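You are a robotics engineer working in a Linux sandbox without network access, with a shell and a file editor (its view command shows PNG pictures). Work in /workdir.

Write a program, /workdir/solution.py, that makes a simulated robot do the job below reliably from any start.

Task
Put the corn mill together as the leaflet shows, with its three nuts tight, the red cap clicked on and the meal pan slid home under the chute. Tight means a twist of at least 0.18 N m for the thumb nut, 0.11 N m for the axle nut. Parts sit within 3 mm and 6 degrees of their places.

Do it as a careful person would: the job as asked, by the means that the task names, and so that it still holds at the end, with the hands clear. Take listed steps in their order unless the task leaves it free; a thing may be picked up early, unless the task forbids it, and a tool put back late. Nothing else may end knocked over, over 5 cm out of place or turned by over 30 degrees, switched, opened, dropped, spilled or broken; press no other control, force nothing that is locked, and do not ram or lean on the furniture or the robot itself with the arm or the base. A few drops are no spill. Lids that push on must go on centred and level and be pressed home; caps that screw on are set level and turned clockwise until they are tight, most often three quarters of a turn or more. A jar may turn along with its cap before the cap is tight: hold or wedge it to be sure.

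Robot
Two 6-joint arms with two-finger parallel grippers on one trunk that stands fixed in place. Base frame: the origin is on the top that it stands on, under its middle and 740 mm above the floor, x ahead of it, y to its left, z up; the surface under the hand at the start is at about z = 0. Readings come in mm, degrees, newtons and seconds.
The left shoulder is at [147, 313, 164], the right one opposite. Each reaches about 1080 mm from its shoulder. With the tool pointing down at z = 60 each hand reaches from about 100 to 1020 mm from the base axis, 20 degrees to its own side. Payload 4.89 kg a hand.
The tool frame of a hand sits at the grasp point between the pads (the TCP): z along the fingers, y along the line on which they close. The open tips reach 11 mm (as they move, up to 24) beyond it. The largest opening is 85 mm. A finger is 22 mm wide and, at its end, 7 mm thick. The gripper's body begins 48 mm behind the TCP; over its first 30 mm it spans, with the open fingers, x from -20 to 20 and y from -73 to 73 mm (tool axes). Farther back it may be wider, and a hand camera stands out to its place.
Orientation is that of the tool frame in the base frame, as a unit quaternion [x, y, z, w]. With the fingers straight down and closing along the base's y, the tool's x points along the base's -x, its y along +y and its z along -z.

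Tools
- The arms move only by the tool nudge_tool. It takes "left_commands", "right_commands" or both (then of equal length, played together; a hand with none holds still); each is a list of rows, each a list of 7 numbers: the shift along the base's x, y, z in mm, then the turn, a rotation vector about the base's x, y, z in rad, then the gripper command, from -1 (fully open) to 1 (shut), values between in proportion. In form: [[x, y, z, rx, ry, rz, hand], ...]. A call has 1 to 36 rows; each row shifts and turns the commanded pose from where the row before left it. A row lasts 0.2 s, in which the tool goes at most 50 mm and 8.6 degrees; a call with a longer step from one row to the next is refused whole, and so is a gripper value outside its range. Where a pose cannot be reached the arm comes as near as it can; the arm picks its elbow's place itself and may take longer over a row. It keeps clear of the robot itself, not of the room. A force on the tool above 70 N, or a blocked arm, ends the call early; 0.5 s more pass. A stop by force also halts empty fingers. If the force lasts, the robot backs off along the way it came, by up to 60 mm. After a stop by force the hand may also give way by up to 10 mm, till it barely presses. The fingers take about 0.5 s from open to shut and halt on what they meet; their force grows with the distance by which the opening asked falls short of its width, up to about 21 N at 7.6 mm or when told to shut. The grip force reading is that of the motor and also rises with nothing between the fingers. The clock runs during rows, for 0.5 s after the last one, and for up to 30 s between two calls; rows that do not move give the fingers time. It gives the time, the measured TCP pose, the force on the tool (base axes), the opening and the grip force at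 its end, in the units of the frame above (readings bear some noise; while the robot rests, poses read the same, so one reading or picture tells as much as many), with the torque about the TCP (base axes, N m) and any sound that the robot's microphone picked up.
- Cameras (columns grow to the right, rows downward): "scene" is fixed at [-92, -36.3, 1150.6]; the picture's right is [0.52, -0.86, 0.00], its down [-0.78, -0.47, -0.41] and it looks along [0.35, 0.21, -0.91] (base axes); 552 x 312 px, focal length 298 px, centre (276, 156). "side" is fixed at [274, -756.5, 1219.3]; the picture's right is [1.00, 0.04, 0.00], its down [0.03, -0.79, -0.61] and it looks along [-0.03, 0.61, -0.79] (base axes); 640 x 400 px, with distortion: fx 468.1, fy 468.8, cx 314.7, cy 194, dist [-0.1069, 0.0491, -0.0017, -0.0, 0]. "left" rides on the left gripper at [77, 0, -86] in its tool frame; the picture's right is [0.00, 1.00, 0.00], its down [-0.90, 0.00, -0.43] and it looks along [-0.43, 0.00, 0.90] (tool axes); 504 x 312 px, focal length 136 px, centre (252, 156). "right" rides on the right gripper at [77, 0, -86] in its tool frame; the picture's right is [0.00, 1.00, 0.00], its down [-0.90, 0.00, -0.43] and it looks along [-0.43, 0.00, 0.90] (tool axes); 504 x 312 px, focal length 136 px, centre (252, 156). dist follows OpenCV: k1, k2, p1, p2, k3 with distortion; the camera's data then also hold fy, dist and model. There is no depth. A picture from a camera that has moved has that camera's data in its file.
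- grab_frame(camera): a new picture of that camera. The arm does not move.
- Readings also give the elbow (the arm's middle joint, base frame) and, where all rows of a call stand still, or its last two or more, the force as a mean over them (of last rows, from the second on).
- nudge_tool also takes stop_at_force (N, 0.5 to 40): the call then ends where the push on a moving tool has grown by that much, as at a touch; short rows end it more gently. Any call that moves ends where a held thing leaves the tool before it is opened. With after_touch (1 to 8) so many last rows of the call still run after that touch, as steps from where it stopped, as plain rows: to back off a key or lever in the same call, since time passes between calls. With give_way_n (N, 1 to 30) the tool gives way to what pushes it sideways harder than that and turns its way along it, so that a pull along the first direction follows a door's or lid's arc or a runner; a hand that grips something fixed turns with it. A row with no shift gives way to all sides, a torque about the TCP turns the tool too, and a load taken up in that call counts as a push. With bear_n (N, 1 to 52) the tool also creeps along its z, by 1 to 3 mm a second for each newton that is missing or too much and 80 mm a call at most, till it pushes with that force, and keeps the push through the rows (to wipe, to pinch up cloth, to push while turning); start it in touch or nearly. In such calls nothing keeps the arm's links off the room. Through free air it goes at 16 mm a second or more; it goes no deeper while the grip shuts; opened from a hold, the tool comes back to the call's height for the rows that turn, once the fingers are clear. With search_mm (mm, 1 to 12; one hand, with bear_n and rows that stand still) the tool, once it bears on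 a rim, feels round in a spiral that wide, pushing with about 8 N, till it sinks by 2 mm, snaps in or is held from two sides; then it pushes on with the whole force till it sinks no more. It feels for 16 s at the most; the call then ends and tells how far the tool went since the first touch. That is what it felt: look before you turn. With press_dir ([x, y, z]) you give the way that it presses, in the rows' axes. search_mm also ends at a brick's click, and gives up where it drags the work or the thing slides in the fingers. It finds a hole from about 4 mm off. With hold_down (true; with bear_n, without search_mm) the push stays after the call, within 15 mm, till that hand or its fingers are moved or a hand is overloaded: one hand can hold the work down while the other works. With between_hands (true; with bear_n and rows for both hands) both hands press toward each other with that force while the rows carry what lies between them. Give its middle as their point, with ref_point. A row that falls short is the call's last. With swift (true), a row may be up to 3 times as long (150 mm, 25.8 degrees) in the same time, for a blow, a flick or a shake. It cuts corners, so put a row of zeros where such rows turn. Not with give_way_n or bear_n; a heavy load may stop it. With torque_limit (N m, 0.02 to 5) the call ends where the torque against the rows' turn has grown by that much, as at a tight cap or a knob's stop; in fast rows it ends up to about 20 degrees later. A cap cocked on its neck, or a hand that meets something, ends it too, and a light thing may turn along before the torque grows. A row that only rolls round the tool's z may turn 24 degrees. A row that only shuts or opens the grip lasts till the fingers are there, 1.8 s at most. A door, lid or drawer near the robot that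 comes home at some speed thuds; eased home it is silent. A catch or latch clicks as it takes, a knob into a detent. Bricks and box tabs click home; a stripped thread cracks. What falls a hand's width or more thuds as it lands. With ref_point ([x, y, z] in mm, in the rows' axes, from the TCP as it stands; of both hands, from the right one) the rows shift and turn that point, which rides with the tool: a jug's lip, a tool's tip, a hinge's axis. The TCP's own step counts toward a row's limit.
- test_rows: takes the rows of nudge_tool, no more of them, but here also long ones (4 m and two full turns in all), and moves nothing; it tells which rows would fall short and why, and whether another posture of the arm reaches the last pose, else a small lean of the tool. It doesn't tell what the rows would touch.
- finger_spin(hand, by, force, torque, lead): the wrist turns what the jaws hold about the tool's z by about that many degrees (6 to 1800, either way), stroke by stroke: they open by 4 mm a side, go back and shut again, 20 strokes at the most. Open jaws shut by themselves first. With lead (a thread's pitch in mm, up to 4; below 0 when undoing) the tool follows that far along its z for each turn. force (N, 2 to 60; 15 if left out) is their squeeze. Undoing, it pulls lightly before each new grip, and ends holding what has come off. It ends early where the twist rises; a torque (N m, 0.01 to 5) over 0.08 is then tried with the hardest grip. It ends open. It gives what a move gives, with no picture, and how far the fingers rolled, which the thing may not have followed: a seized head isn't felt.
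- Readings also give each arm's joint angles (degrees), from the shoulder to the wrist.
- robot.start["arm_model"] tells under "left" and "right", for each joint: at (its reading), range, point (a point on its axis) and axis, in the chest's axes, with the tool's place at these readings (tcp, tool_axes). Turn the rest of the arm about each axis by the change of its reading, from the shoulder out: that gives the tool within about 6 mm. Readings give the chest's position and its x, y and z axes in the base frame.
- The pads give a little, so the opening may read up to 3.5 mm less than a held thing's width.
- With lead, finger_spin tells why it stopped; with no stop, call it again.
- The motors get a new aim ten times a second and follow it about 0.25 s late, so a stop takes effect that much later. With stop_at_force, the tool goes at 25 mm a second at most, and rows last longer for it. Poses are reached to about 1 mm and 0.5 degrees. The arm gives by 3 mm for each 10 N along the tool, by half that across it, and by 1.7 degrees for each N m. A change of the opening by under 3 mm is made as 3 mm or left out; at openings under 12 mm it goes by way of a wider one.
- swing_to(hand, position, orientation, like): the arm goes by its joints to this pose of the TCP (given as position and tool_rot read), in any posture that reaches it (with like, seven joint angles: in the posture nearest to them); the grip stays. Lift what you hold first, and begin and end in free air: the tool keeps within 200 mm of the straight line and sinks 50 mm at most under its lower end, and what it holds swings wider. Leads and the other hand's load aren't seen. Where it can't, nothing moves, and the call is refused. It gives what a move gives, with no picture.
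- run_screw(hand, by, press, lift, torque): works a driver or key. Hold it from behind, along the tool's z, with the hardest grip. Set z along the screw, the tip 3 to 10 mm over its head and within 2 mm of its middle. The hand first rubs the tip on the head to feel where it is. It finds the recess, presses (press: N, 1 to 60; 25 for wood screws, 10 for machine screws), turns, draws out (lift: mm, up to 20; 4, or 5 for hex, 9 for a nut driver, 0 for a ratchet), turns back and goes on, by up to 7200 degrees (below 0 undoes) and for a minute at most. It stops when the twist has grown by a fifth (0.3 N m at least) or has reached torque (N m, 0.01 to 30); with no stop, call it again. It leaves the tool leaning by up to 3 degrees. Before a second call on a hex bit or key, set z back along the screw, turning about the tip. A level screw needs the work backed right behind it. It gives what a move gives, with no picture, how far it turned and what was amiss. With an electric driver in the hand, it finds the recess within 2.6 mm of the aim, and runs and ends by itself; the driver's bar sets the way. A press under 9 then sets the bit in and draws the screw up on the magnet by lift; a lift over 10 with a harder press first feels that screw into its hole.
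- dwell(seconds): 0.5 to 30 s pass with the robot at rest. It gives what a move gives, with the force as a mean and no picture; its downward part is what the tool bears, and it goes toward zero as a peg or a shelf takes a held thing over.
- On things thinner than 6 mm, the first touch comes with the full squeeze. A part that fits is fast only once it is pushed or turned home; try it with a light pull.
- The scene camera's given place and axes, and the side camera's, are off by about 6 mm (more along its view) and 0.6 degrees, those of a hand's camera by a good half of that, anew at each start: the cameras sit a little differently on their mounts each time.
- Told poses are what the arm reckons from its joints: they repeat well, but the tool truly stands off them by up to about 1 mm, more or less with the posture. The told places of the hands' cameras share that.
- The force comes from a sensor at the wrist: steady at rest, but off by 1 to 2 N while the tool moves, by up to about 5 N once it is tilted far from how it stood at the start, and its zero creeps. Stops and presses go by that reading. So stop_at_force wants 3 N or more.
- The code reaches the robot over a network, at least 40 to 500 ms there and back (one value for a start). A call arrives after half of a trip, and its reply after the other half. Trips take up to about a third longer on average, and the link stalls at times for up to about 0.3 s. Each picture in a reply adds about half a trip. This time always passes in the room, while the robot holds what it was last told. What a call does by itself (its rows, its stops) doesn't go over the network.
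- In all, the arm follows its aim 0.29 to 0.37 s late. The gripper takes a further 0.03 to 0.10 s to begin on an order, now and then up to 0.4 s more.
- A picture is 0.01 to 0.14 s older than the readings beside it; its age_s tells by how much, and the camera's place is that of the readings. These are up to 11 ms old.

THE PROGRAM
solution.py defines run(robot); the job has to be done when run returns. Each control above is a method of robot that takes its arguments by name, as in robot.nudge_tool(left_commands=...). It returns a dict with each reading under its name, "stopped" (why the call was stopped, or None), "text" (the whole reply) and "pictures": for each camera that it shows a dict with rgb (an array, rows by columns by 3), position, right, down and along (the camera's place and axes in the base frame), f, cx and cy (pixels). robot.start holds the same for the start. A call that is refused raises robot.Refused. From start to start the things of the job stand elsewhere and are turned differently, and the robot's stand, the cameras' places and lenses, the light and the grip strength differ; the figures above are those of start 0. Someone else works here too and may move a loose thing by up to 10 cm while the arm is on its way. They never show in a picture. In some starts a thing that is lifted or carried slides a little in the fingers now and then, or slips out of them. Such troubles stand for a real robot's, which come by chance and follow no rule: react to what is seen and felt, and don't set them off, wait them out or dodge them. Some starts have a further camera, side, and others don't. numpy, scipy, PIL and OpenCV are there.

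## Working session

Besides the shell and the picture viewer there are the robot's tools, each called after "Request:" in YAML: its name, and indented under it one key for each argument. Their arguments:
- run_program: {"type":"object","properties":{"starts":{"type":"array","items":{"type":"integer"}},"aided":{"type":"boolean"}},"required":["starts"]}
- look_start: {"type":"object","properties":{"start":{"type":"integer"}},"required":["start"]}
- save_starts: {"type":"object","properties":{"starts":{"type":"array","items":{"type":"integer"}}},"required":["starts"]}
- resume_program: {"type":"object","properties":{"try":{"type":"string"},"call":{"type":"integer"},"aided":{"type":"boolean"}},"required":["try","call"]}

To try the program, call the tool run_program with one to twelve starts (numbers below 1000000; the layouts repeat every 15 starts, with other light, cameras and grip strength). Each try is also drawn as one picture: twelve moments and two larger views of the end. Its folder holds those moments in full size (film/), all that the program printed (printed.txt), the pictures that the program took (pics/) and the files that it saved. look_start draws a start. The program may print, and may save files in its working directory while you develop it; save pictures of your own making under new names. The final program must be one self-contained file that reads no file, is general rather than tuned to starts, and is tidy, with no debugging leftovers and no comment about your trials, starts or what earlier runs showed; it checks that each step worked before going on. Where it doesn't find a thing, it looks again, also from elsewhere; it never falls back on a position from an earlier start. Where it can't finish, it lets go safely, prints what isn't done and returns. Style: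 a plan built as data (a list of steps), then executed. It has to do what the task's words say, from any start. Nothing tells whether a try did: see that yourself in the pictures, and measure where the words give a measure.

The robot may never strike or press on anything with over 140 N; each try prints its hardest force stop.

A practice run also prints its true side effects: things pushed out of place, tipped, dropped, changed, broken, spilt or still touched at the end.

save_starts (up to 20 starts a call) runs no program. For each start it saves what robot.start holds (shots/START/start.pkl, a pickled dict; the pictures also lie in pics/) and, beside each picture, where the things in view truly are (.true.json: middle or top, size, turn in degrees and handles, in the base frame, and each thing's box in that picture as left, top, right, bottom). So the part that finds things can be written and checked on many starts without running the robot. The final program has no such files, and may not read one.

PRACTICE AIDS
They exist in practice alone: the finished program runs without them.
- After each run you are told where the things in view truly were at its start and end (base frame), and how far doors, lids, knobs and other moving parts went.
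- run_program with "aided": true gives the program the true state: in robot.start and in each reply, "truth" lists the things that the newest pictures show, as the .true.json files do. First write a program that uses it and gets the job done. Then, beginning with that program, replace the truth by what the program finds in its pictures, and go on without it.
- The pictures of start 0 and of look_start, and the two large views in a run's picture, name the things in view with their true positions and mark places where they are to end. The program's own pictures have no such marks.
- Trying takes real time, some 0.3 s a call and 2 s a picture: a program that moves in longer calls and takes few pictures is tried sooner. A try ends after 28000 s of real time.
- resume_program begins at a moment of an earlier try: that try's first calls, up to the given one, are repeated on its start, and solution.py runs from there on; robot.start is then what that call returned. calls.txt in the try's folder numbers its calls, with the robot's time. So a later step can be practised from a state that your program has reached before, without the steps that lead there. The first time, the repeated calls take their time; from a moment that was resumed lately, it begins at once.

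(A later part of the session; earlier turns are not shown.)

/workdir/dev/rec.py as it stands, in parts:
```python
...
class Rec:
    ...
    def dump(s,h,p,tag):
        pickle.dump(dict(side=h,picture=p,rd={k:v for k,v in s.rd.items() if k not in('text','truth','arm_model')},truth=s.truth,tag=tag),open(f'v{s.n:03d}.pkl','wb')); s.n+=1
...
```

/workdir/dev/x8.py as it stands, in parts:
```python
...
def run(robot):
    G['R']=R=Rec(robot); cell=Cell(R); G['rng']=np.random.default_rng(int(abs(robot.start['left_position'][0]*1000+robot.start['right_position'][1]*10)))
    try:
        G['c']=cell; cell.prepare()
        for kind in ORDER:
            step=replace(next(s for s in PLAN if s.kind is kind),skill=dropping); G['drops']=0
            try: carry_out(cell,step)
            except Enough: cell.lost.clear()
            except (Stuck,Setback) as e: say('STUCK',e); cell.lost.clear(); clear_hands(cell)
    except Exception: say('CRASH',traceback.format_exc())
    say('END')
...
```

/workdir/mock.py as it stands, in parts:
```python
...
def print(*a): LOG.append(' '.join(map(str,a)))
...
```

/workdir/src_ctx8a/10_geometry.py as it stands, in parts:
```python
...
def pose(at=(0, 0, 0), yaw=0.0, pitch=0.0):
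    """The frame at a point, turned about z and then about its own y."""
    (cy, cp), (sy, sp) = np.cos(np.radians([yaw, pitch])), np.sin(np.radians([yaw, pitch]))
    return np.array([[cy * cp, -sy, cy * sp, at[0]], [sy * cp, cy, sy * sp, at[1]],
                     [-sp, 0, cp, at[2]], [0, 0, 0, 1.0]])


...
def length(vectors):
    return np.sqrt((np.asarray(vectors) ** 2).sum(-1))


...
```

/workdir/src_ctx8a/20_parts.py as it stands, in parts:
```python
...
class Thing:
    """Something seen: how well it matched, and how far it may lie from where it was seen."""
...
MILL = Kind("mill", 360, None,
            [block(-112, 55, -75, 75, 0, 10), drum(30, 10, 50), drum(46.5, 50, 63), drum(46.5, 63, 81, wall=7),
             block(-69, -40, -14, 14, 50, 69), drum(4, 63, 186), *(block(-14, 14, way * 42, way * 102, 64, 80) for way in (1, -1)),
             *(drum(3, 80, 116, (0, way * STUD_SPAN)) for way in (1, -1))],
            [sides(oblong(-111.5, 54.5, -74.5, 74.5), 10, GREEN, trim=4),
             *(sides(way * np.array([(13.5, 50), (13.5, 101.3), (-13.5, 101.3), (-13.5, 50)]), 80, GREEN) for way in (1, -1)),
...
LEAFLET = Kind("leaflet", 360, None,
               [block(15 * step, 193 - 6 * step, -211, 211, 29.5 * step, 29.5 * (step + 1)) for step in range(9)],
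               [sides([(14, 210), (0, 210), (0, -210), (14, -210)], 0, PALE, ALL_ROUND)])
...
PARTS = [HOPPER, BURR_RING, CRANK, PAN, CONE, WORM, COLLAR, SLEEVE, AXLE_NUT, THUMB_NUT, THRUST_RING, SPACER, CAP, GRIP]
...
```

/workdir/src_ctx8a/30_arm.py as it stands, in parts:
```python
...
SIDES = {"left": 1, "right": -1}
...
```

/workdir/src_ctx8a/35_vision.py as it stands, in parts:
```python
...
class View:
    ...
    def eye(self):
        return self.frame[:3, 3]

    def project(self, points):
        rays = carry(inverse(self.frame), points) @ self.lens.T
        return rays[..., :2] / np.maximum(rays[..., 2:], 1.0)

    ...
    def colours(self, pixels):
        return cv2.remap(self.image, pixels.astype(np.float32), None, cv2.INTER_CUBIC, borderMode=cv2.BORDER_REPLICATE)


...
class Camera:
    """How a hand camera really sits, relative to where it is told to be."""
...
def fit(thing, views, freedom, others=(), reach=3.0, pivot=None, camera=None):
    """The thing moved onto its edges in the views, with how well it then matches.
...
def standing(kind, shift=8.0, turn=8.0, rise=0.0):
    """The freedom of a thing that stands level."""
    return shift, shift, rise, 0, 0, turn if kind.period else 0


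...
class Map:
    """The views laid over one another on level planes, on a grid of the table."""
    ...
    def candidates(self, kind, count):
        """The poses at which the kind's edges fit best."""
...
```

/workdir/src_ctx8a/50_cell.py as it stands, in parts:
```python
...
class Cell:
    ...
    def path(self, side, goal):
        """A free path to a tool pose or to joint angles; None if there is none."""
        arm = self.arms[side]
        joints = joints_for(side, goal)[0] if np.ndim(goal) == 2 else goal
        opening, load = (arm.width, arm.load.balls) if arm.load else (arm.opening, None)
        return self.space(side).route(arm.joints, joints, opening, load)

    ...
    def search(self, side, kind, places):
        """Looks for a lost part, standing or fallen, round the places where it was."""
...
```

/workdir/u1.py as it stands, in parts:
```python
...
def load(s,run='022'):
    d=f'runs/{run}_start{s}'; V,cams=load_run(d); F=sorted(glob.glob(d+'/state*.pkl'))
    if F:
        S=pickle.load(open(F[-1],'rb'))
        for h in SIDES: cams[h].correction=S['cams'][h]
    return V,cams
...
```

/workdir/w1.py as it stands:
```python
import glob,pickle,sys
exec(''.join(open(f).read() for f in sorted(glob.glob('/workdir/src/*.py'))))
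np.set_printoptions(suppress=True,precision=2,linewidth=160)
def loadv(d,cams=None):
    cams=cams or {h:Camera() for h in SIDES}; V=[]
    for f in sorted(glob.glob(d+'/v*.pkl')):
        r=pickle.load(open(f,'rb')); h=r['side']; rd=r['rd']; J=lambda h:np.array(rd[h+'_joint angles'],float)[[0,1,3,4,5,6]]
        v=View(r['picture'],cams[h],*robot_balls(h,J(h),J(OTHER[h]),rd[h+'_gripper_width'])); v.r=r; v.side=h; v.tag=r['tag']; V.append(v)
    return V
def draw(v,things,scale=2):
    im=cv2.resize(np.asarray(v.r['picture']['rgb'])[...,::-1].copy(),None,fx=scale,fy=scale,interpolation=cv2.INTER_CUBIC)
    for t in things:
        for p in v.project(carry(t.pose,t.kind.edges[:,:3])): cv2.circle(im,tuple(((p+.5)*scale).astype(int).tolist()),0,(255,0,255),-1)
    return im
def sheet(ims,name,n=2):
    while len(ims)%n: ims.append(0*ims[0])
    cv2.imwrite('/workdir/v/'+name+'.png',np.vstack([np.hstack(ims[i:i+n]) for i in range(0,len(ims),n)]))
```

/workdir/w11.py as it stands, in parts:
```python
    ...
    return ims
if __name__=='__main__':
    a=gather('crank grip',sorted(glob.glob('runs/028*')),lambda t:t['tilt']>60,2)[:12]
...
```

Request:
run_program:
  starts: [135,139,73,74,78,80]
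  aided: true

```text
start 135: the program ran to its end; ended at 903 s after 517 calls; force stops 0; side effects: cmill worm was dropped, not set down; cmill burr was dropped, not set down; cmill nut0 was dropped, not set down; picture: runs/032_start135/film.png
truly, at the start (base frame, mm): thrust ring middle [404.0, 208.0, 4.0], turned 159.0 degrees; square drive sleeve middle [405.0, 29.0, 50.0], turned -20.0 degrees; cone burr middle [42.0, 580.0, 12.0], turned -32.0 degrees; feed worm middle [92.0, 226.0, 19.0], turned -26.0 degrees; burr ring middle [253.0, 459.0, 6.0], turned -106.0 degrees; corn hopper middle [494.0, -139.0, 28.0], turned -166.0 degrees; stud spacer middle [99.0, 91.0, 4.0], turned -108.0 degrees; stud spacer middle [183.0, 0.0, 4.0], turned 69.0 degrees; spacing collar middle [191.0, 292.0, 8.0], turned -46.0 degrees; mill crank middle [442.0, 479.0, 29.0], turned 18.0 degrees; crank grip middle [78.0, -215.0, 20.0], turned -32.0 degrees; meal pan middle [280.0, -275.0, 16.0], turned 132.0 degrees; thumb nut middle [264.0, 299.0, 8.0], turned -78.0 degrees; thumb nut middle [169.0, -255.0, 8.0], turned -39.0 degrees; grip cap middle [270.0, 2.0, 7.0], turned 57.0 degrees; axle nut middle [367.0, 115.0, 10.0], turned 155.0 degrees
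truly, at the end (base frame, mm): thrust ring middle [404.0, 208.0, 4.0], turned 159.0 degrees; square drive sleeve middle [405.0, 29.0, 50.0], turned -20.0 degrees; cone burr middle [398.0, 439.0, 12.0], turned -34.0 degrees; feed worm middle [64.0, 241.0, 18.0], turned 38.0 degrees; burr ring middle [253.0, 459.0, 6.0], turned -106.0 degrees; corn hopper middle [494.0, -139.0, 28.0], turned -166.0 degrees; stud spacer middle [99.0, 91.0, 4.0], turned -108.0 degrees; stud spacer middle [183.0, 0.0, 4.0], turned 69.0 degrees; spacing collar middle [322.0, 297.0, 8.0], turned -173.0 degrees; mill crank middle [439.0, 488.0, 29.0], turned 11.0 degrees; crank grip middle [311.0, -85.0, 14.0], turned -62.0 degrees; meal pan middle [280.0, -275.0, 16.0], turned 132.0 degrees; thumb nut middle [289.0, 274.0, 8.0], turned 164.0 degrees; thumb nut middle [169.0, -255.0, 8.0], turned -39.0 degrees; grip cap middle [287.0, 40.0, 9.0], turned -11.0 degrees; axle nut middle [442.0, 137.0, 17.0], turned 110.0 degrees

start 139: the program ran to its end; ended at 909 s after 510 calls; force stops 0; side effects: cmill burr was dropped, not set down; cmill nut1 was dropped, not set down; cmill nut0 was dropped, not set down; cmill worm was dropped, not set down; picture: runs/032_start139/film.png
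truly, at the start (base frame, mm): thrust ring middle [480.0, 17.0, 4.0], turned -143.0 degrees; square drive sleeve middle [381.0, 364.0, 50.0], turned 155.0 degrees; cone burr middle [96.0, 250.0, 12.0], turned 165.0 degrees; feed worm middle [381.0, 208.0, 19.0], turned -122.0 degrees; burr ring middle [172.0, 547.0, 6.0], turned -174.0 degrees; corn hopper middle [442.0, -308.0, 28.0], turned -109.0 degrees; stud spacer middle [280.0, 233.0, 4.0], turned -26.0 degrees; stud spacer middle [415.0, -89.0, 4.0], turned 42.0 degrees; spacing collar middle [326.0, 305.0, 8.0], turned -73.0 degrees; mill crank middle [502.0, 408.0, 29.0], turned 38.0 degrees; crank grip middle [252.0, -121.0, 20.0], turned 177.0 degrees; meal pan middle [332.0, -89.0, 16.0], turned -133.0 degrees; thumb nut middle [453.0, 253.0, 8.0], turned -52.0 degrees; thumb nut middle [145.0, -338.0, 8.0], turned 39.0 degrees; grip cap middle [460.0, -47.0, 7.0], turned -19.0 degrees; axle nut middle [421.0, 22.0, 10.0], turned 108.0 degrees
truly, at the end (base frame, mm): thrust ring middle [480.0, 17.0, 4.0], turned -143.0 degrees; square drive sleeve middle [381.0, 364.0, 50.0], turned 155.0 degrees; cone burr middle [128.0, 262.0, 12.0], turned -158.0 degrees; feed worm middle [392.0, 233.0, 18.0], turned -93.0 degrees; burr ring middle [172.0, 547.0, 6.0], turned -174.0 degrees; corn hopper middle [442.0, -308.0, 28.0], turned -109.0 degrees; stud spacer middle [280.0, 233.0, 4.0], turned -26.0 degrees; stud spacer middle [415.0, -89.0, 4.0], turned 42.0 degrees; spacing collar middle [362.0, 303.0, 8.0], turned -101.0 degrees; mill crank middle [502.0, 408.0, 29.0], turned 38.0 degrees; crank grip middle [255.0, -85.0, 14.0], turned 176.0 degrees; meal pan middle [332.0, -89.0, 16.0], turned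 -133.0 degrees; thumb nut middle [342.0, 175.0, 8.0], turned -5.0 degrees; thumb nut middle [231.0, -366.0, 8.0], turned -129.0 degrees; grip cap middle [438.0, -29.0, 7.0], turned 174.0 degrees; axle nut middle [442.0, 42.0, 10.0], turned 108.0 degrees

start 73: the program ran to its end; ended at 769 s after 452 calls; force stops 0; side effects: cmill nut0 was dropped, not set down; cmill burr was dropped, not set down; cmill worm was dropped, not set down; cmill nut1 was dropped, not set down; picture: runs/032_start73/film.png
truly, at the start (base frame, mm): thrust ring middle [159.0, 6.0, 4.0], turned -155.0 degrees; square drive sleeve middle [150.0, 112.0, 50.0], turned 104.0 degrees; cone burr middle [554.0, 317.0, 12.0], turned -49.0 degrees; feed worm middle [121.0, 264.0, 19.0], turned 7.0 degrees; burr ring middle [342.0, 270.0, 6.0], turned -94.0 degrees; corn hopper middle [439.0, -397.0, 28.0], turned -105.0 degrees; stud spacer middle [210.0, -199.0, 4.0], turned 22.0 degrees; stud spacer middle [289.0, 114.0, 4.0], turned -18.0 degrees; spacing collar middle [367.0, 473.0, 8.0], turned -131.0 degrees; mill crank middle [477.0, 308.0, 29.0], turned -88.0 degrees; crank grip middle [183.0, -310.0, 20.0], turned -131.0 degrees; meal pan middle [56.0, -205.0, 16.0], turned -83.0 degrees; thumb nut middle [452.0, 24.0, 8.0], turned -1.0 degrees; thumb nut middle [405.0, -58.0, 8.0], turned 157.0 degrees; grip cap middle [404.0, -161.0, 7.0], turned -76.0 degrees; axle nut middle [368.0, 107.0, 10.0], turned 14.0 degrees
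truly, at the end (base frame, mm): thrust ring middle [159.0, 6.0, 4.0], turned -155.0 degrees; square drive sleeve middle [150.0, 112.0, 50.0], turned 104.0 degrees; cone burr middle [534.0, 151.0, 24.0], turned 43.0 degrees; feed worm middle [180.0, 200.0, 19.0], turned -32.0 degrees; burr ring middle [342.0, 271.0, 6.0], turned -94.0 degrees; corn hopper middle [439.0, -397.0, 28.0], turned -105.0 degrees; stud spacer middle [210.0, -199.0, 4.0], turned 22.0 degrees; stud spacer middle [289.0, 114.0, 4.0], turned -18.0 degrees; spacing collar middle [400.0, 434.0, 8.0], turned 138.0 degrees; mill crank middle [477.0, 308.0, 29.0], turned -88.0 degrees; crank grip middle [187.0, -303.0, 14.0], turned -71.0 degrees; meal pan middle [56.0, -205.0, 16.0], turned -83.0 degrees; thumb nut middle [525.0, -7.0, 8.0], turned 9.0 degrees; thumb nut middle [404.0, -140.0, 8.0], turned 158.0 degrees; grip cap middle [415.0, 1.0, 9.0], turned 22.0 degrees; axle nut middle [366.0, 163.0, 10.0], turned 30.0 degrees

start 74: the program ran to its end; ended at 1020 s after 506 calls; force stops 0; side effects: cmill nut1 was dropped, not set down; cmill worm was dropped, not set down; picture: runs/032_start74/film.png
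truly, at the start (base frame, mm): thrust ring middle [144.0, -22.0, 4.0], turned 157.0 degrees; square drive sleeve middle [445.0, 110.0, 50.0], turned 84.0 degrees; cone burr middle [444.0, 17.0, 12.0], turned 25.0 degrees; feed worm middle [449.0, 203.0, 19.0], turned -36.0 degrees; burr ring middle [253.0, 133.0, 6.0], turned 3.0 degrees; corn hopper middle [482.0, -406.0, 28.0], turned 17.0 degrees; stud spacer middle [134.0, -104.0, 4.0], turned 95.0 degrees; stud spacer middle [242.0, -206.0, 4.0], turned 164.0 degrees; spacing collar middle [106.0, 172.0, 8.0], turned 72.0 degrees; mill crank middle [491.0, 301.0, 29.0], turned 172.0 degrees; crank grip middle [277.0, -338.0, 20.0], turned -119.0 degrees; meal pan middle [302.0, -534.0, 16.0], turned -153.0 degrees; thumb nut middle [392.0, -230.0, 8.0], turned 7.0 degrees; thumb nut middle [428.0, -134.0, 8.0], turned 136.0 degrees; grip cap middle [192.0, -336.0, 7.0], turned -129.0 degrees; axle nut middle [155.0, -149.0, 10.0], turned -176.0 degrees
truly, at the end (base frame, mm): thrust ring middle [144.0, -22.0, 4.0], turned 157.0 degrees; square drive sleeve middle [446.0, 109.0, 50.0], turned 84.0 degrees; cone burr middle [456.0, -10.0, 12.0], turned 9.0 degrees; feed worm middle [427.0, 141.0, 18.0], turned 14.0 degrees; burr ring middle [253.0, 133.0, 6.0], turned 3.0 degrees; corn hopper middle [482.0, -406.0, 28.0], turned 17.0 degrees; stud spacer middle [134.0, -104.0, 4.0], turned 95.0 degrees; stud spacer middle [242.0, -206.0, 4.0], turned 164.0 degrees; spacing collar middle [107.0, 304.0, 8.0], turned -36.0 degrees; mill crank middle [491.0, 301.0, 29.0], turned 172.0 degrees; crank grip middle [258.0, -295.0, 14.0], turned -158.0 degrees; meal pan middle [302.0, -534.0, 16.0], turned -153.0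 degrees; thumb nut middle [285.0, -228.0, 8.0], turned -159.0 degrees; thumb nut middle [505.0, -139.0, 8.0], turned 160.0 degrees; grip cap middle [183.0, -318.0, 7.0], turned -89.0 degrees; axle nut middle [180.0, -89.0, 10.0], turned 134.0 degrees

start 78: the program ran to its end; ended at 872 s after 527 calls; force stops 0; side effects: cmill nut1 was dropped, not set down; cmill nut0 was dropped, not set down; cmill burr was dropped, not set down; cmill worm was dropped, not set down; picture: runs/032_start78/film.png
truly, at the start (base frame, mm): thrust ring middle [239.0, 228.0, 4.0], turned -117.0 degrees; square drive sleeve middle [538.0, 159.0, 50.0], turned 65.0 degrees; cone burr middle [127.0, -49.0, 12.0], turned 47.0 degrees; feed worm middle [498.0, 87.0, 19.0], turned 140.0 degrees; burr ring middle [320.0, 94.0, 6.0], turned 22.0 degrees; corn hopper middle [461.0, -480.0, 28.0], turned -15.0 degrees; stud spacer middle [500.0, -158.0, 4.0], turned -71.0 degrees; stud spacer middle [349.0, -238.0, 4.0], turned -167.0 degrees; spacing collar middle [145.0, 214.0, 8.0], turned -160.0 degrees; mill crank middle [397.0, 339.0, 29.0], turned -168.0 degrees; crank grip middle [142.0, -276.0, 20.0], turned 40.0 degrees; meal pan middle [227.0, -521.0, 16.0], turned -111.0 degrees; thumb nut middle [455.0, -264.0, 8.0], turned 172.0 degrees; thumb nut middle [443.0, -120.0, 8.0], turned 85.0 degrees; grip cap middle [322.0, -434.0, 7.0], turned 25.0 degrees; axle nut middle [281.0, -293.0, 10.0], turned 108.0 degrees
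truly, at the end (base frame, mm): thrust ring middle [239.0, 228.0, 4.0], turned -117.0 degrees; square drive sleeve middle [538.0, 159.0, 50.0], turned 65.0 degrees; cone burr middle [126.0, -10.0, 12.0], turned -59.0 degrees; feed worm middle [518.0, -4.0, 17.0], turned -130.0 degrees; burr ring middle [320.0, 94.0, 6.0], turned 22.0 degrees; corn hopper middle [461.0, -480.0, 28.0], turned -15.0 degrees; stud spacer middle [500.0, -158.0, 4.0], turned -71.0 degrees; stud spacer middle [349.0, -238.0, 4.0], turned -167.0 degrees; spacing collar middle [131.0, 120.0, 8.0], turned 144.0 degrees; mill crank middle [397.0, 339.0, 29.0], turned -168.0 degrees; crank grip middle [225.0, -276.0, 14.0], turned 93.0 degrees; meal pan middle [227.0, -521.0, 16.0], turned -111.0 degrees; thumb nut middle [394.0, -284.0, 8.0], turned 31.0 degrees; thumb nut middle [496.0, -62.0, 8.0], turned 90.0 degrees; grip cap middle [237.0, -310.0, 7.0], turned -171.0 degrees; axle nut middle [274.0, -354.0, 10.0], turned 104.0 degrees

start 80: the program ran to its end; ended at 640 s after 398 calls; force stops 0; side effects: cmill burr was dropped, not set down; cmill worm was dropped, not set down; cmill nut0 was dropped, not set down; picture: runs/032_start80/film.png
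truly, at the start (base frame, mm): thrust ring middle [443.0, 100.0, 4.0], turned 95.0 degrees; square drive sleeve middle [106.0, 49.0, 50.0], turned -101.0 degrees; cone burr middle [378.0, 135.0, 12.0], turned 24.0 degrees; feed worm middle [531.0, 235.0, 19.0], turned -11.0 degrees; burr ring middle [362.0, 240.0, 6.0], turned -1.0 degrees; corn hopper middle [428.0, -421.0, 28.0], turned -110.0 degrees; stud spacer middle [222.0, -159.0, 4.0], turned -109.0 degrees; stud spacer middle [506.0, -97.0, 4.0], turned 112.0 degrees; spacing collar middle [163.0, 328.0, 8.0], turned -37.0 degrees; mill crank middle [298.0, 409.0, 29.0], turned 156.0 degrees; crank grip middle [284.0, -167.0, 20.0], turned -38.0 degrees; meal pan middle [262.0, -403.0, 16.0], turned -34.0 degrees; thumb nut middle [148.0, 116.0, 8.0], turned 117.0 degrees; thumb nut middle [82.0, -157.0, 8.0], turned -60.0 degrees; grip cap middle [330.0, -213.0, 7.0], turned 161.0 degrees; axle nut middle [121.0, -8.0, 10.0], turned -30.0 degrees
truly, at the end (base frame, mm): thrust ring middle [443.0, 100.0, 4.0], turned 95.0 degrees; square drive sleeve middle [106.0, 49.0, 50.0], turned -101.0 degrees; cone burr middle [347.0, 87.0, 12.0], turned -57.0 degrees; feed worm middle [512.0, 139.0, 19.0], turned -17.0 degrees; burr ring middle [362.0, 240.0, 6.0], turned -1.0 degrees; corn hopper middle [428.0, -421.0, 28.0], turned -110.0 degrees; stud spacer middle [221.0, -165.0, 4.0], turned -110.0 degrees; stud spacer middle [506.0, -97.0, 4.0], turned 112.0 degrees; spacing collar middle [267.0, 334.0, 8.0], turned -29.0 degrees; mill crank middle [298.0, 409.0, 29.0], turned 156.0 degrees; crank grip middle [211.0, -132.0, 14.0], turned 62.0 degrees; meal pan middle [262.0, -403.0, 16.0], turned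 -34.0 degrees; thumb nut middle [102.0, 218.0, 8.0], turned -63.0 degrees; thumb nut middle [82.0, -157.0, 8.0], turned -60.0 degrees; grip cap middle [334.0, -157.0, 9.0], turned -40.0 degrees; axle nut middle [64.0, 1.0, 10.0], turned -32.0 degrees
```

```bash
cd /workdir; for d in runs/032_*; do grep -H 'DROP\|STUCK\|CRASH' $d/log.txt; done | python -c "
import sys,re,collections
S=collections.defaultdict(list)
for l in sys.stdin:
    m=re.search(r'DROP (.*) (natural|forced) row (\d) at .* (\d+)\)$',l.strip())
    if m: S[m[1],m[2]].append(int(m[4]))
    else: print(l.strip()[:150])
for k,v in sorted(S.items()): print(k,v)
"; grep -h prepared runs/032*/log.txt | cut -c1-250
cat > w7.py <<'E'
exec(open('w1.py').read())
def crops(name,span,tilt=lambda t:t>8,maxn=12,px=130,dirs='runs/03[2]*'):
    ims=[]
    for d in sorted(glob.glob(dirs)):
        got=[]
        for f in sorted(glob.glob(d+'/v*.pkl')):
            r=pickle.load(open(f,'rb'))
            if r['tag'] not in('lying '+name,'close '+name): continue
            T=[t for t in r['truth'] if t['name']==name and tilt(t['tilt'])]
            if not T: continue
            p=r['picture']; T.sort(key=lambda t:length(np.array(t['centre'])-p['position'])); c=np.array(T[0]['centre'])-p['position']; z=c@p['along']; u=(p['cx']+p['f']*(c@p['right'])/z,p['cy']+p['f']*(c@p['down'])/z)
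            im=cv2.getRectSubPix(np.asarray(p['rgb'])[...,::-1].copy(),(int(span*p['f']/z),)*2,tuple(map(float,u))); im=cv2.resize(im,(px,px),interpolation=cv2.INTER_CUBIC)
            cv2.putText(im,f"{d[-2:]} t{T[0]['tilt']}",(2,12),0,.45,(255,255,255),1); got.append(im)
        ims+=got[:7]
    ims=ims[:maxn]
    return ims+[np.zeros((px,px,3),np.uint8)]*(-len(ims)%12)
if __name__=='__main__':
    sheet(crops('axle nut',60,maxn=24)+crops('cone burr',80,maxn=24)+crops('feed worm',70,maxn=24)+crops('spacing collar',60,maxn=12)+crops('grip cap',36,maxn=36),'w8',12)
E
python w7.py
```

```text
runs/032_start80/log.txt:[128] STUCK the axle nut cannot be reached
('axle nut', 'forced') [90, 180, 0, 0]
('axle nut', 'natural') [0, 0, 0, 0, 0, 0, 0, 0, 0, 0, 0, 0, 0, 0, 0, 0]
('cone burr', 'forced') [180, 0, 32, 0, 0]
('cone burr', 'natural') [0, 0, 0, 0, 0, 0, 0, 0, 0, 0, 0, 0, 0, 180, 0, 0, 0]
('crank grip', 'natural') [92, 92, 88, 92, 92, 88]
('feed worm', 'forced') [90, 90, 0, 90, 90, 0]
('feed worm', 'natural') [0, 0, 0, 0, 0, 0, 0, 0, 0, 0, 0, 0, 0, 0, 0, 0, 0, 0]
('grip cap', 'forced') [0, 88]
('grip cap', 'natural') [88, 0, 0, 180, 88, 0, 180, 0, 0, 0, 0, 0, 0]
('spacing collar', 'forced') [180, 180]
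('spacing collar', 'natural') [0, 0, 0, 180, 0, 180, 180, 0, 0, 0, 180]
('thumb nut', 'forced') [180, 180, 180]
('thumb nut', 'natural') [180, 0, 0, 0, 0, 0, 0, 0, 0, 180, 0, 0, 0, 0, 0, 0]
[89] prepared {'left': array([261.05, 129.12,  -0.04]), 'right': array([258.59, 130.15,  -0.38])} 16 [('square drive sleeve', np.float64(0.36)), ('axle nut', np.float64(0.35))]
[94] prepared {'left': array([310.53,  80.77,   0.07]), 'right': array([310.85,  79.63,  -0.33])} 16 []
[95] prepared {'left': array([309.84, -20.38,  -0.04]), 'right': array([310.03, -19.46,  -0.49])} 16 []
[104] prepared {'left': array([310.78, -70.74,   0.34]), 'right': array([310.2 , -69.59,   0.06])} 16 []
[111] prepared {'left': array([ 309.99, -121.51,   -0.36]), 'right': array([ 309.73, -120.41,   -0.14])} 16 []
[83] prepared {'left': array([310.97, -19.35,  -0.1 ]), 'right': array([309.23, -20.59,  -0.31])} 16 [('axle nut', np.float64(0.37))]
```

View /workdir/v/w8.png

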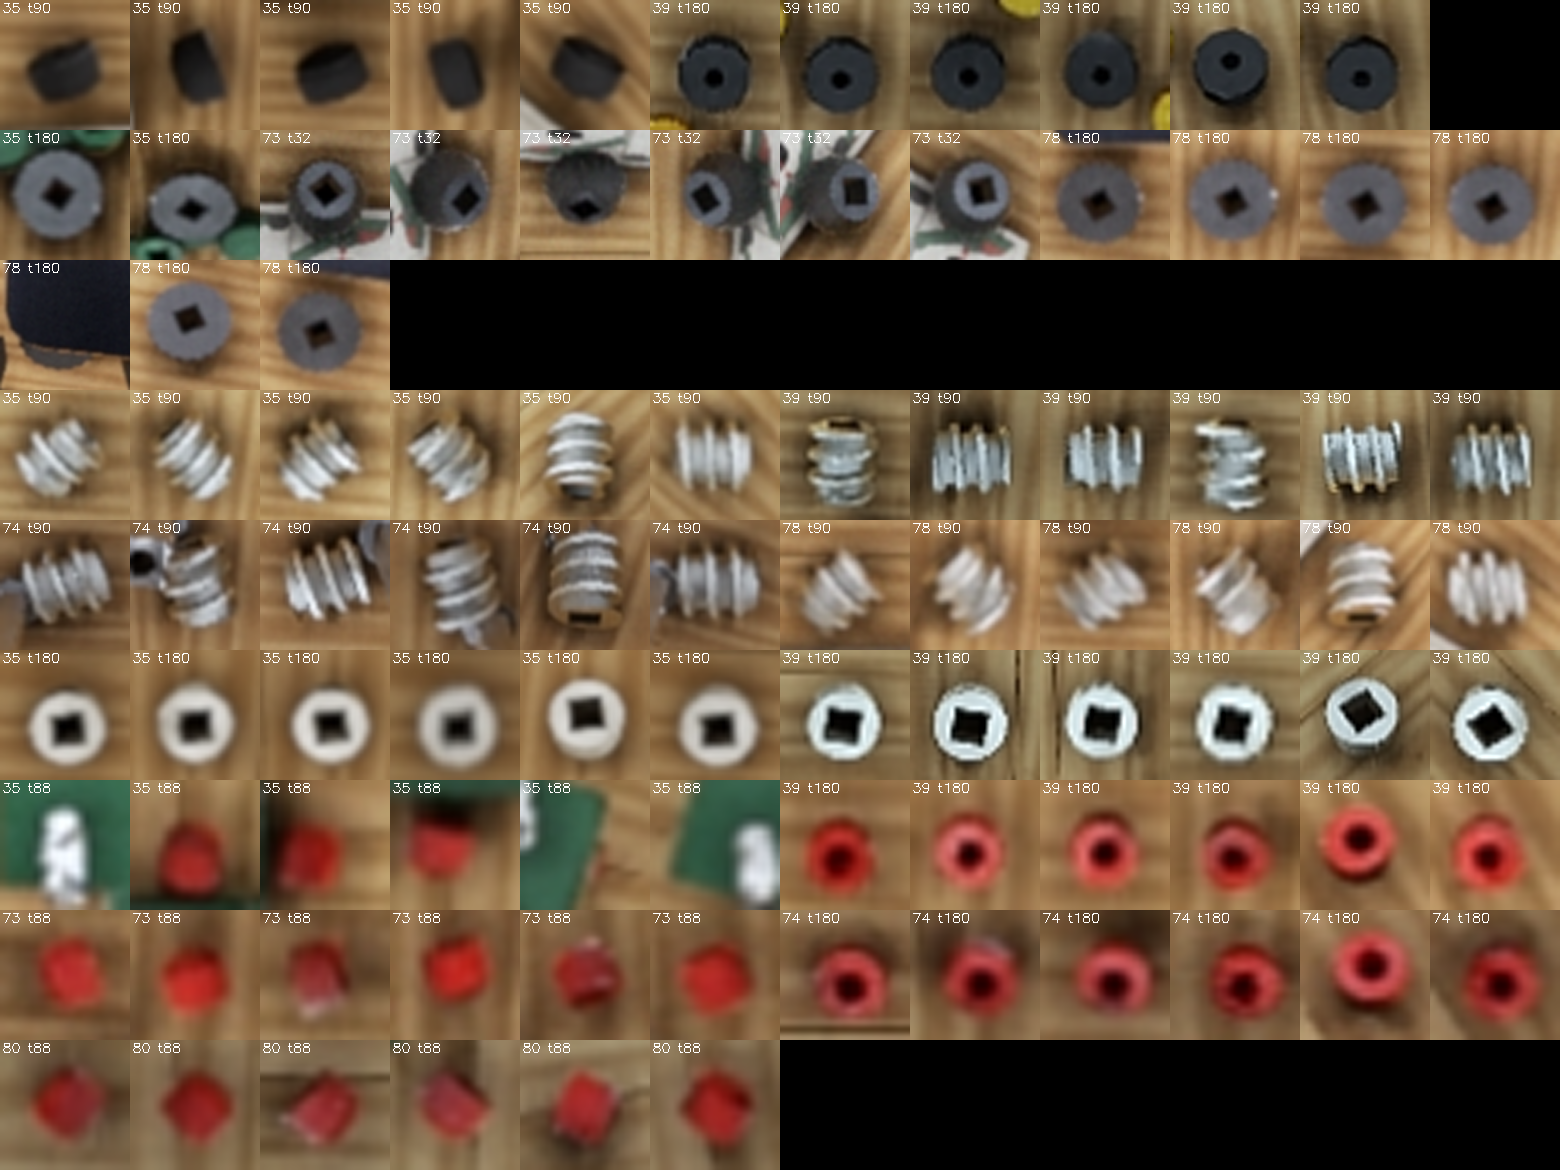

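```bash
cd /workdir && cat > w12.py <<'E'
# build a cache of calibrated views with truth, per run
exec(open('w1.py').read())
import os
def cams_for(d):
    f=d+'/cams.pkl'
    if os.path.exists(f): c,m=pickle.load(open(f,'rb')); return {h:Camera(c[h]) for h in SIDES},Thing(MILL,m,doubt=0)
    cams={h:Camera() for h in SIDES}; V=loadv(d,cams); mills=[]
    for h in SIDES:
        L=[v for v in V if v.tag=='cal' and v.side==h and round(v.r['rd'][h+'_position'][2]) in (139,140,141,214,215,216)][:6]
        mill=Map(L,3.).candidates(MILL,1)[0]; mill.pose=pose(mill.pose[:3,3])
        for reach in (5,2): mill=fit(mill,L,standing(MILL,rise=.7),reach=reach,camera=cams[h])
        mills.append(mill)
    pickle.dump(({h:cams[h].correction for h in SIDES},mills[0].pose),open(f,'wb')); return cams_for(d)
KINDS={k.name:k for k in PARTS+[LEAFLET]}
def true_pose(t):
    P=pose((*t['centre'][:2],t['foot_top_z'][0]),t['yaw'])
    return {'meal pan':P@pose(yaw=90),'mill crank':P@pose((-16.5,0,0)),'leaflet':P@pose(yaw=90)@pose((-96.5,0,0))}.get(t['name'],P)
def known_in(views,mill,but):
    T={}
    for v in views:
        for t in v.r['truth']:
            if t['name'] in KINDS and length(np.array(t['centre'])-but)>1: T[t['name'],tuple(np.round(np.array(t['centre'])/8))]=t
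    return [mill]+[Thing(KINDS[t['name']],true_pose(t)) for t in T.values()]
def groups(dirs,prefix='lying '):
    for d in dirs:
        cams,mill=cams_for(d); V=loadv(d,cams); i=0
        while i<len(V):
            if V[i].tag.startswith(prefix):
                name=V[i].tag[len(prefix):]; j=i
                while j<len(V) and V[j].tag in (prefix+name,'close '+name): j+=1
                W=V[i:j]; i=j; T=[t for v in W for t in v.r['truth'] if t['name']==name]
                if T:
                    mid=np.mean([v.r['rd'][v.side+'_position'] for v in W[:4]],0); t=min(T,key=lambda t:length(np.array(t['centre'][:2])-mid[:2]))
                    yield d,name,t,[v for v in W if v.tag.startswith(prefix)],[v for v in W if v.tag.startswith('close')],known_in(W,mill,np.array(t['centre']))
            else: i+=1
DIRS=sorted(glob.glob('runs/028*')+glob.glob('runs/032*'))
if __name__=='__main__':
    X=[];Y=[]
    for d,name,t,A,B,known in groups(DIRS):
        if name in('crank grip','thumb nut','grip cap','feed worm'): print(d[-3:],name,t['centre'],t['tilt'],len(A),len(B),[round(v.eye[2]) for v in A+B])
        if name=='crank grip' and A:
            v=A[0]; im=v.image; hp=im-cv2.GaussianBlur(im,(0,0),5); ok=cv2.erode(((abs(im-1).max(-1)<.2)&np.isinf(v.free)).astype(np.uint8),np.ones((15,15)))>0
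            e,u=np.linalg.eigh(np.cov(hp[ok].T)); X.append(u[:,2]*np.sign(u[0,2])*e[2]**.5)
            c=np.array(t['centre'])*[1,1,0]; a=np.linspace(0,6.28,40); ring=lambda r:v.colours(v.project(c+r*np.c_[np.cos(a),np.sin(a),0*a])[None])[0]
            Y.append([np.median(v.colours(v.project(c+[0,0,25]+5*np.c_[np.cos(a),np.sin(a),0*a])[None])[0],0),np.median(ring(25),0),np.median(ring(50),0)])
    print('grain',np.array(X)*100); print(np.array(Y).reshape(len(Y),-1))
E
python w12.py
```

```text
t73 crank grip [313.0, -215.0, 14.0] 92 2 0 [236, 218]
t73 feed worm [255.0, 131.0, 38.0] 4 3 0 [241, 241, 223]
t73 thumb nut [378.0, 162.0, 8.0] 180 1 0 [236]
t74 crank grip [292.0, -316.0, 14.0] 88 3 0 [231, 231, 214]
t74 feed worm [503.0, 187.0, 18.0] 90 5 0 [231, 231, 200, 91, 214]
t74 thumb nut [364.0, 14.0, 14.0] 90 3 0 [230, 230, 199]
t74 grip cap [182.0, -124.0, 9.0] 90 3 0 [230, 230, 212]
t76 crank grip [412.0, -216.0, 14.0] 88 3 0 [238, 238, 221]
t76 grip cap [202.0, -438.0, 9.0] 88 1 0 [220]
t76 thumb nut [-1.0, -138.0, 8.0] 180 3 0 [238, 237, 220]
t78 crank grip [205.0, -260.0, 14.0] 88 3 0 [244, 244, 228]
t78 thumb nut [480.0, -2.0, 8.0] 180 3 0 [244, 244, 213]
t80 crank grip [307.0, -312.0, 14.0] 92 3 0 [241, 241, 208]
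t83 crank grip [471.0, 157.0, 14.0] 92 4 0 [237, 238, 202, 218]
t83 thumb nut [165.0, 125.0, 8.0] 180 3 0 [238, 238, 220]
t83 thumb nut [165.0, 125.0, 8.0] 180 2 0 [237, 237]
t85 grip cap [336.0, -354.0, 9.0] 88 3 0 [229, 229, 199]
t85 thumb nut [442.0, 206.0, 8.0] 180 4 0 [229, 228, 199, 213]
t85 thumb nut [442.0, 206.0, 8.0] 180 2 0 [235, 218]
t86 crank grip [166.0, -112.0, 13.0] 92 3 0 [236, 235, 203]
t86 thumb nut [444.0, 186.0, 8.0] 180 4 0 [236, 237, 96, 219]
t86 grip cap [489.0, -201.0, 7.0] 180 2 0 [236, 236]
135 grip cap [287.0, 40.0, 9.0] 88 4 2 [256, 256, 256, 256, 209, 251]
135 feed worm [64.0, 241.0, 18.0] 90 4 2 [257, 256, 256, 255, 209, 250]
135 thumb nut [289.0, 274.0, 8.0] 180 4 1 [256, 256, 256, 254, 251]
135 crank grip [311.0, -85.0, 14.0] 92 4 2 [251, 251, 251, 250, 205, 245]
139 grip cap [438.0, -29.0, 7.0] 180 4 2 [253, 254, 254, 254, 208, 250]
139 feed worm [392.0, 233.0, 18.0] 90 4 2 [254, 253, 253, 337, 206, 247]
139 thumb nut [231.0, -366.0, 8.0] 180 4 1 [323, 323, 256, 256, 208]
139 crank grip [255.0, -85.0, 14.0] 92 4 2 [254, 253, 253, 253, 207, 248]
t73 grip cap [415.0, 1.0, 9.0] 88 4 2 [257, 256, 256, 256, 208, 251]
t73 crank grip [187.0, -303.0, 14.0] 88 4 2 [250, 250, 251, 250, 203, 246]
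t74 grip cap [183.0, -318.0, 7.0] 180 4 2 [246, 246, 245, 244, 198, 240]
t74 feed worm [427.0, 141.0, 18.0] 90 4 2 [246, 246, 246, 246, 197, 242]
t74 thumb nut [505.0, -139.0, 8.0] 180 4 2 [246, 245, 246, 246, 201, 241]
t74 crank grip [258.0, -295.0, 14.0] 92 4 1 [245, 244, 243, 243, 239]
t78 feed worm [495.0, -39.0, 18.0] 90 4 2 [259, 258, 258, 259, 212, 253]
t78 thumb nut [394.0, -284.0, 8.0] 180 4 2 [254, 254, 254, 339, 203, 249]
t78 crank grip [225.0, -276.0, 14.0] 92 4 2 [259, 259, 258, 258, 212, 253]
t80 grip cap [334.0, -157.0, 9.0] 88 4 2 [255, 255, 255, 255, 207, 250]
t80 thumb nut [102.0, 218.0, 8.0] 180 4 2 [251, 251, 252, 252, 205, 247]
t80 crank grip [211.0, -132.0, 14.0] 88 4 2 [251, 251, 251, 251, 205, 247]
grain [[ 3.7   6.11  8.62]
 [ 3.93  6.6   8.94]
 [ 3.06  5.14  8.14]
 [ 3.24  5.52  8.11]
 [ 3.49  5.89  8.78]
 [ 3.74  6.09  8.51]
 [ 3.71  6.16  8.57]
 [ 3.38  5.49  7.89]
 [ 3.99  6.18  8.76]
 [ 4.62  7.09 10.13]
 [ 4.15  6.79  9.89]
 [ 2.96  4.87  7.09]
 [ 3.53  5.66  8.06]]
[[1.05 0.97 0.84 0.85 0.8  0.75 0.99 0.98 0.96]
 [1.09 1.04 0.93 0.77 0.72 0.7  1.01 0.99 0.95]
 [1.03 0.99 0.85 0.69 0.61 0.54 0.86 0.79 0.75]
 [1.05 1.   0.88 0.84 0.77 0.71 0.96 0.94 0.91]
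 [1.05 0.98 0.88 0.77 0.69 0.67 0.9  0.86 0.84]
 [1.07 0.99 0.85 0.68 0.63 0.6  0.91 0.87 0.84]
 [1.05 0.98 0.87 0.69 0.62 0.62 0.94 0.93 0.93]
 [1.15 1.16 1.02 0.8  0.74 0.72 1.01 0.99 0.97]
 [1.02 0.92 0.77 0.85 0.8  0.74 1.   1.01 1.02]
 [1.03 0.93 0.78 0.73 0.69 0.66 0.98 0.97 0.97]
 [1.12 1.07 0.91 0.74 0.69 0.66 0.97 0.96 0.96]
 [1.07 1.01 0.88 0.78 0.71 0.64 0.98 0.98 0.97]
 [1.12 1.11 0.98 0.77 0.72 0.69 0.93 0.9  0.87]]
```

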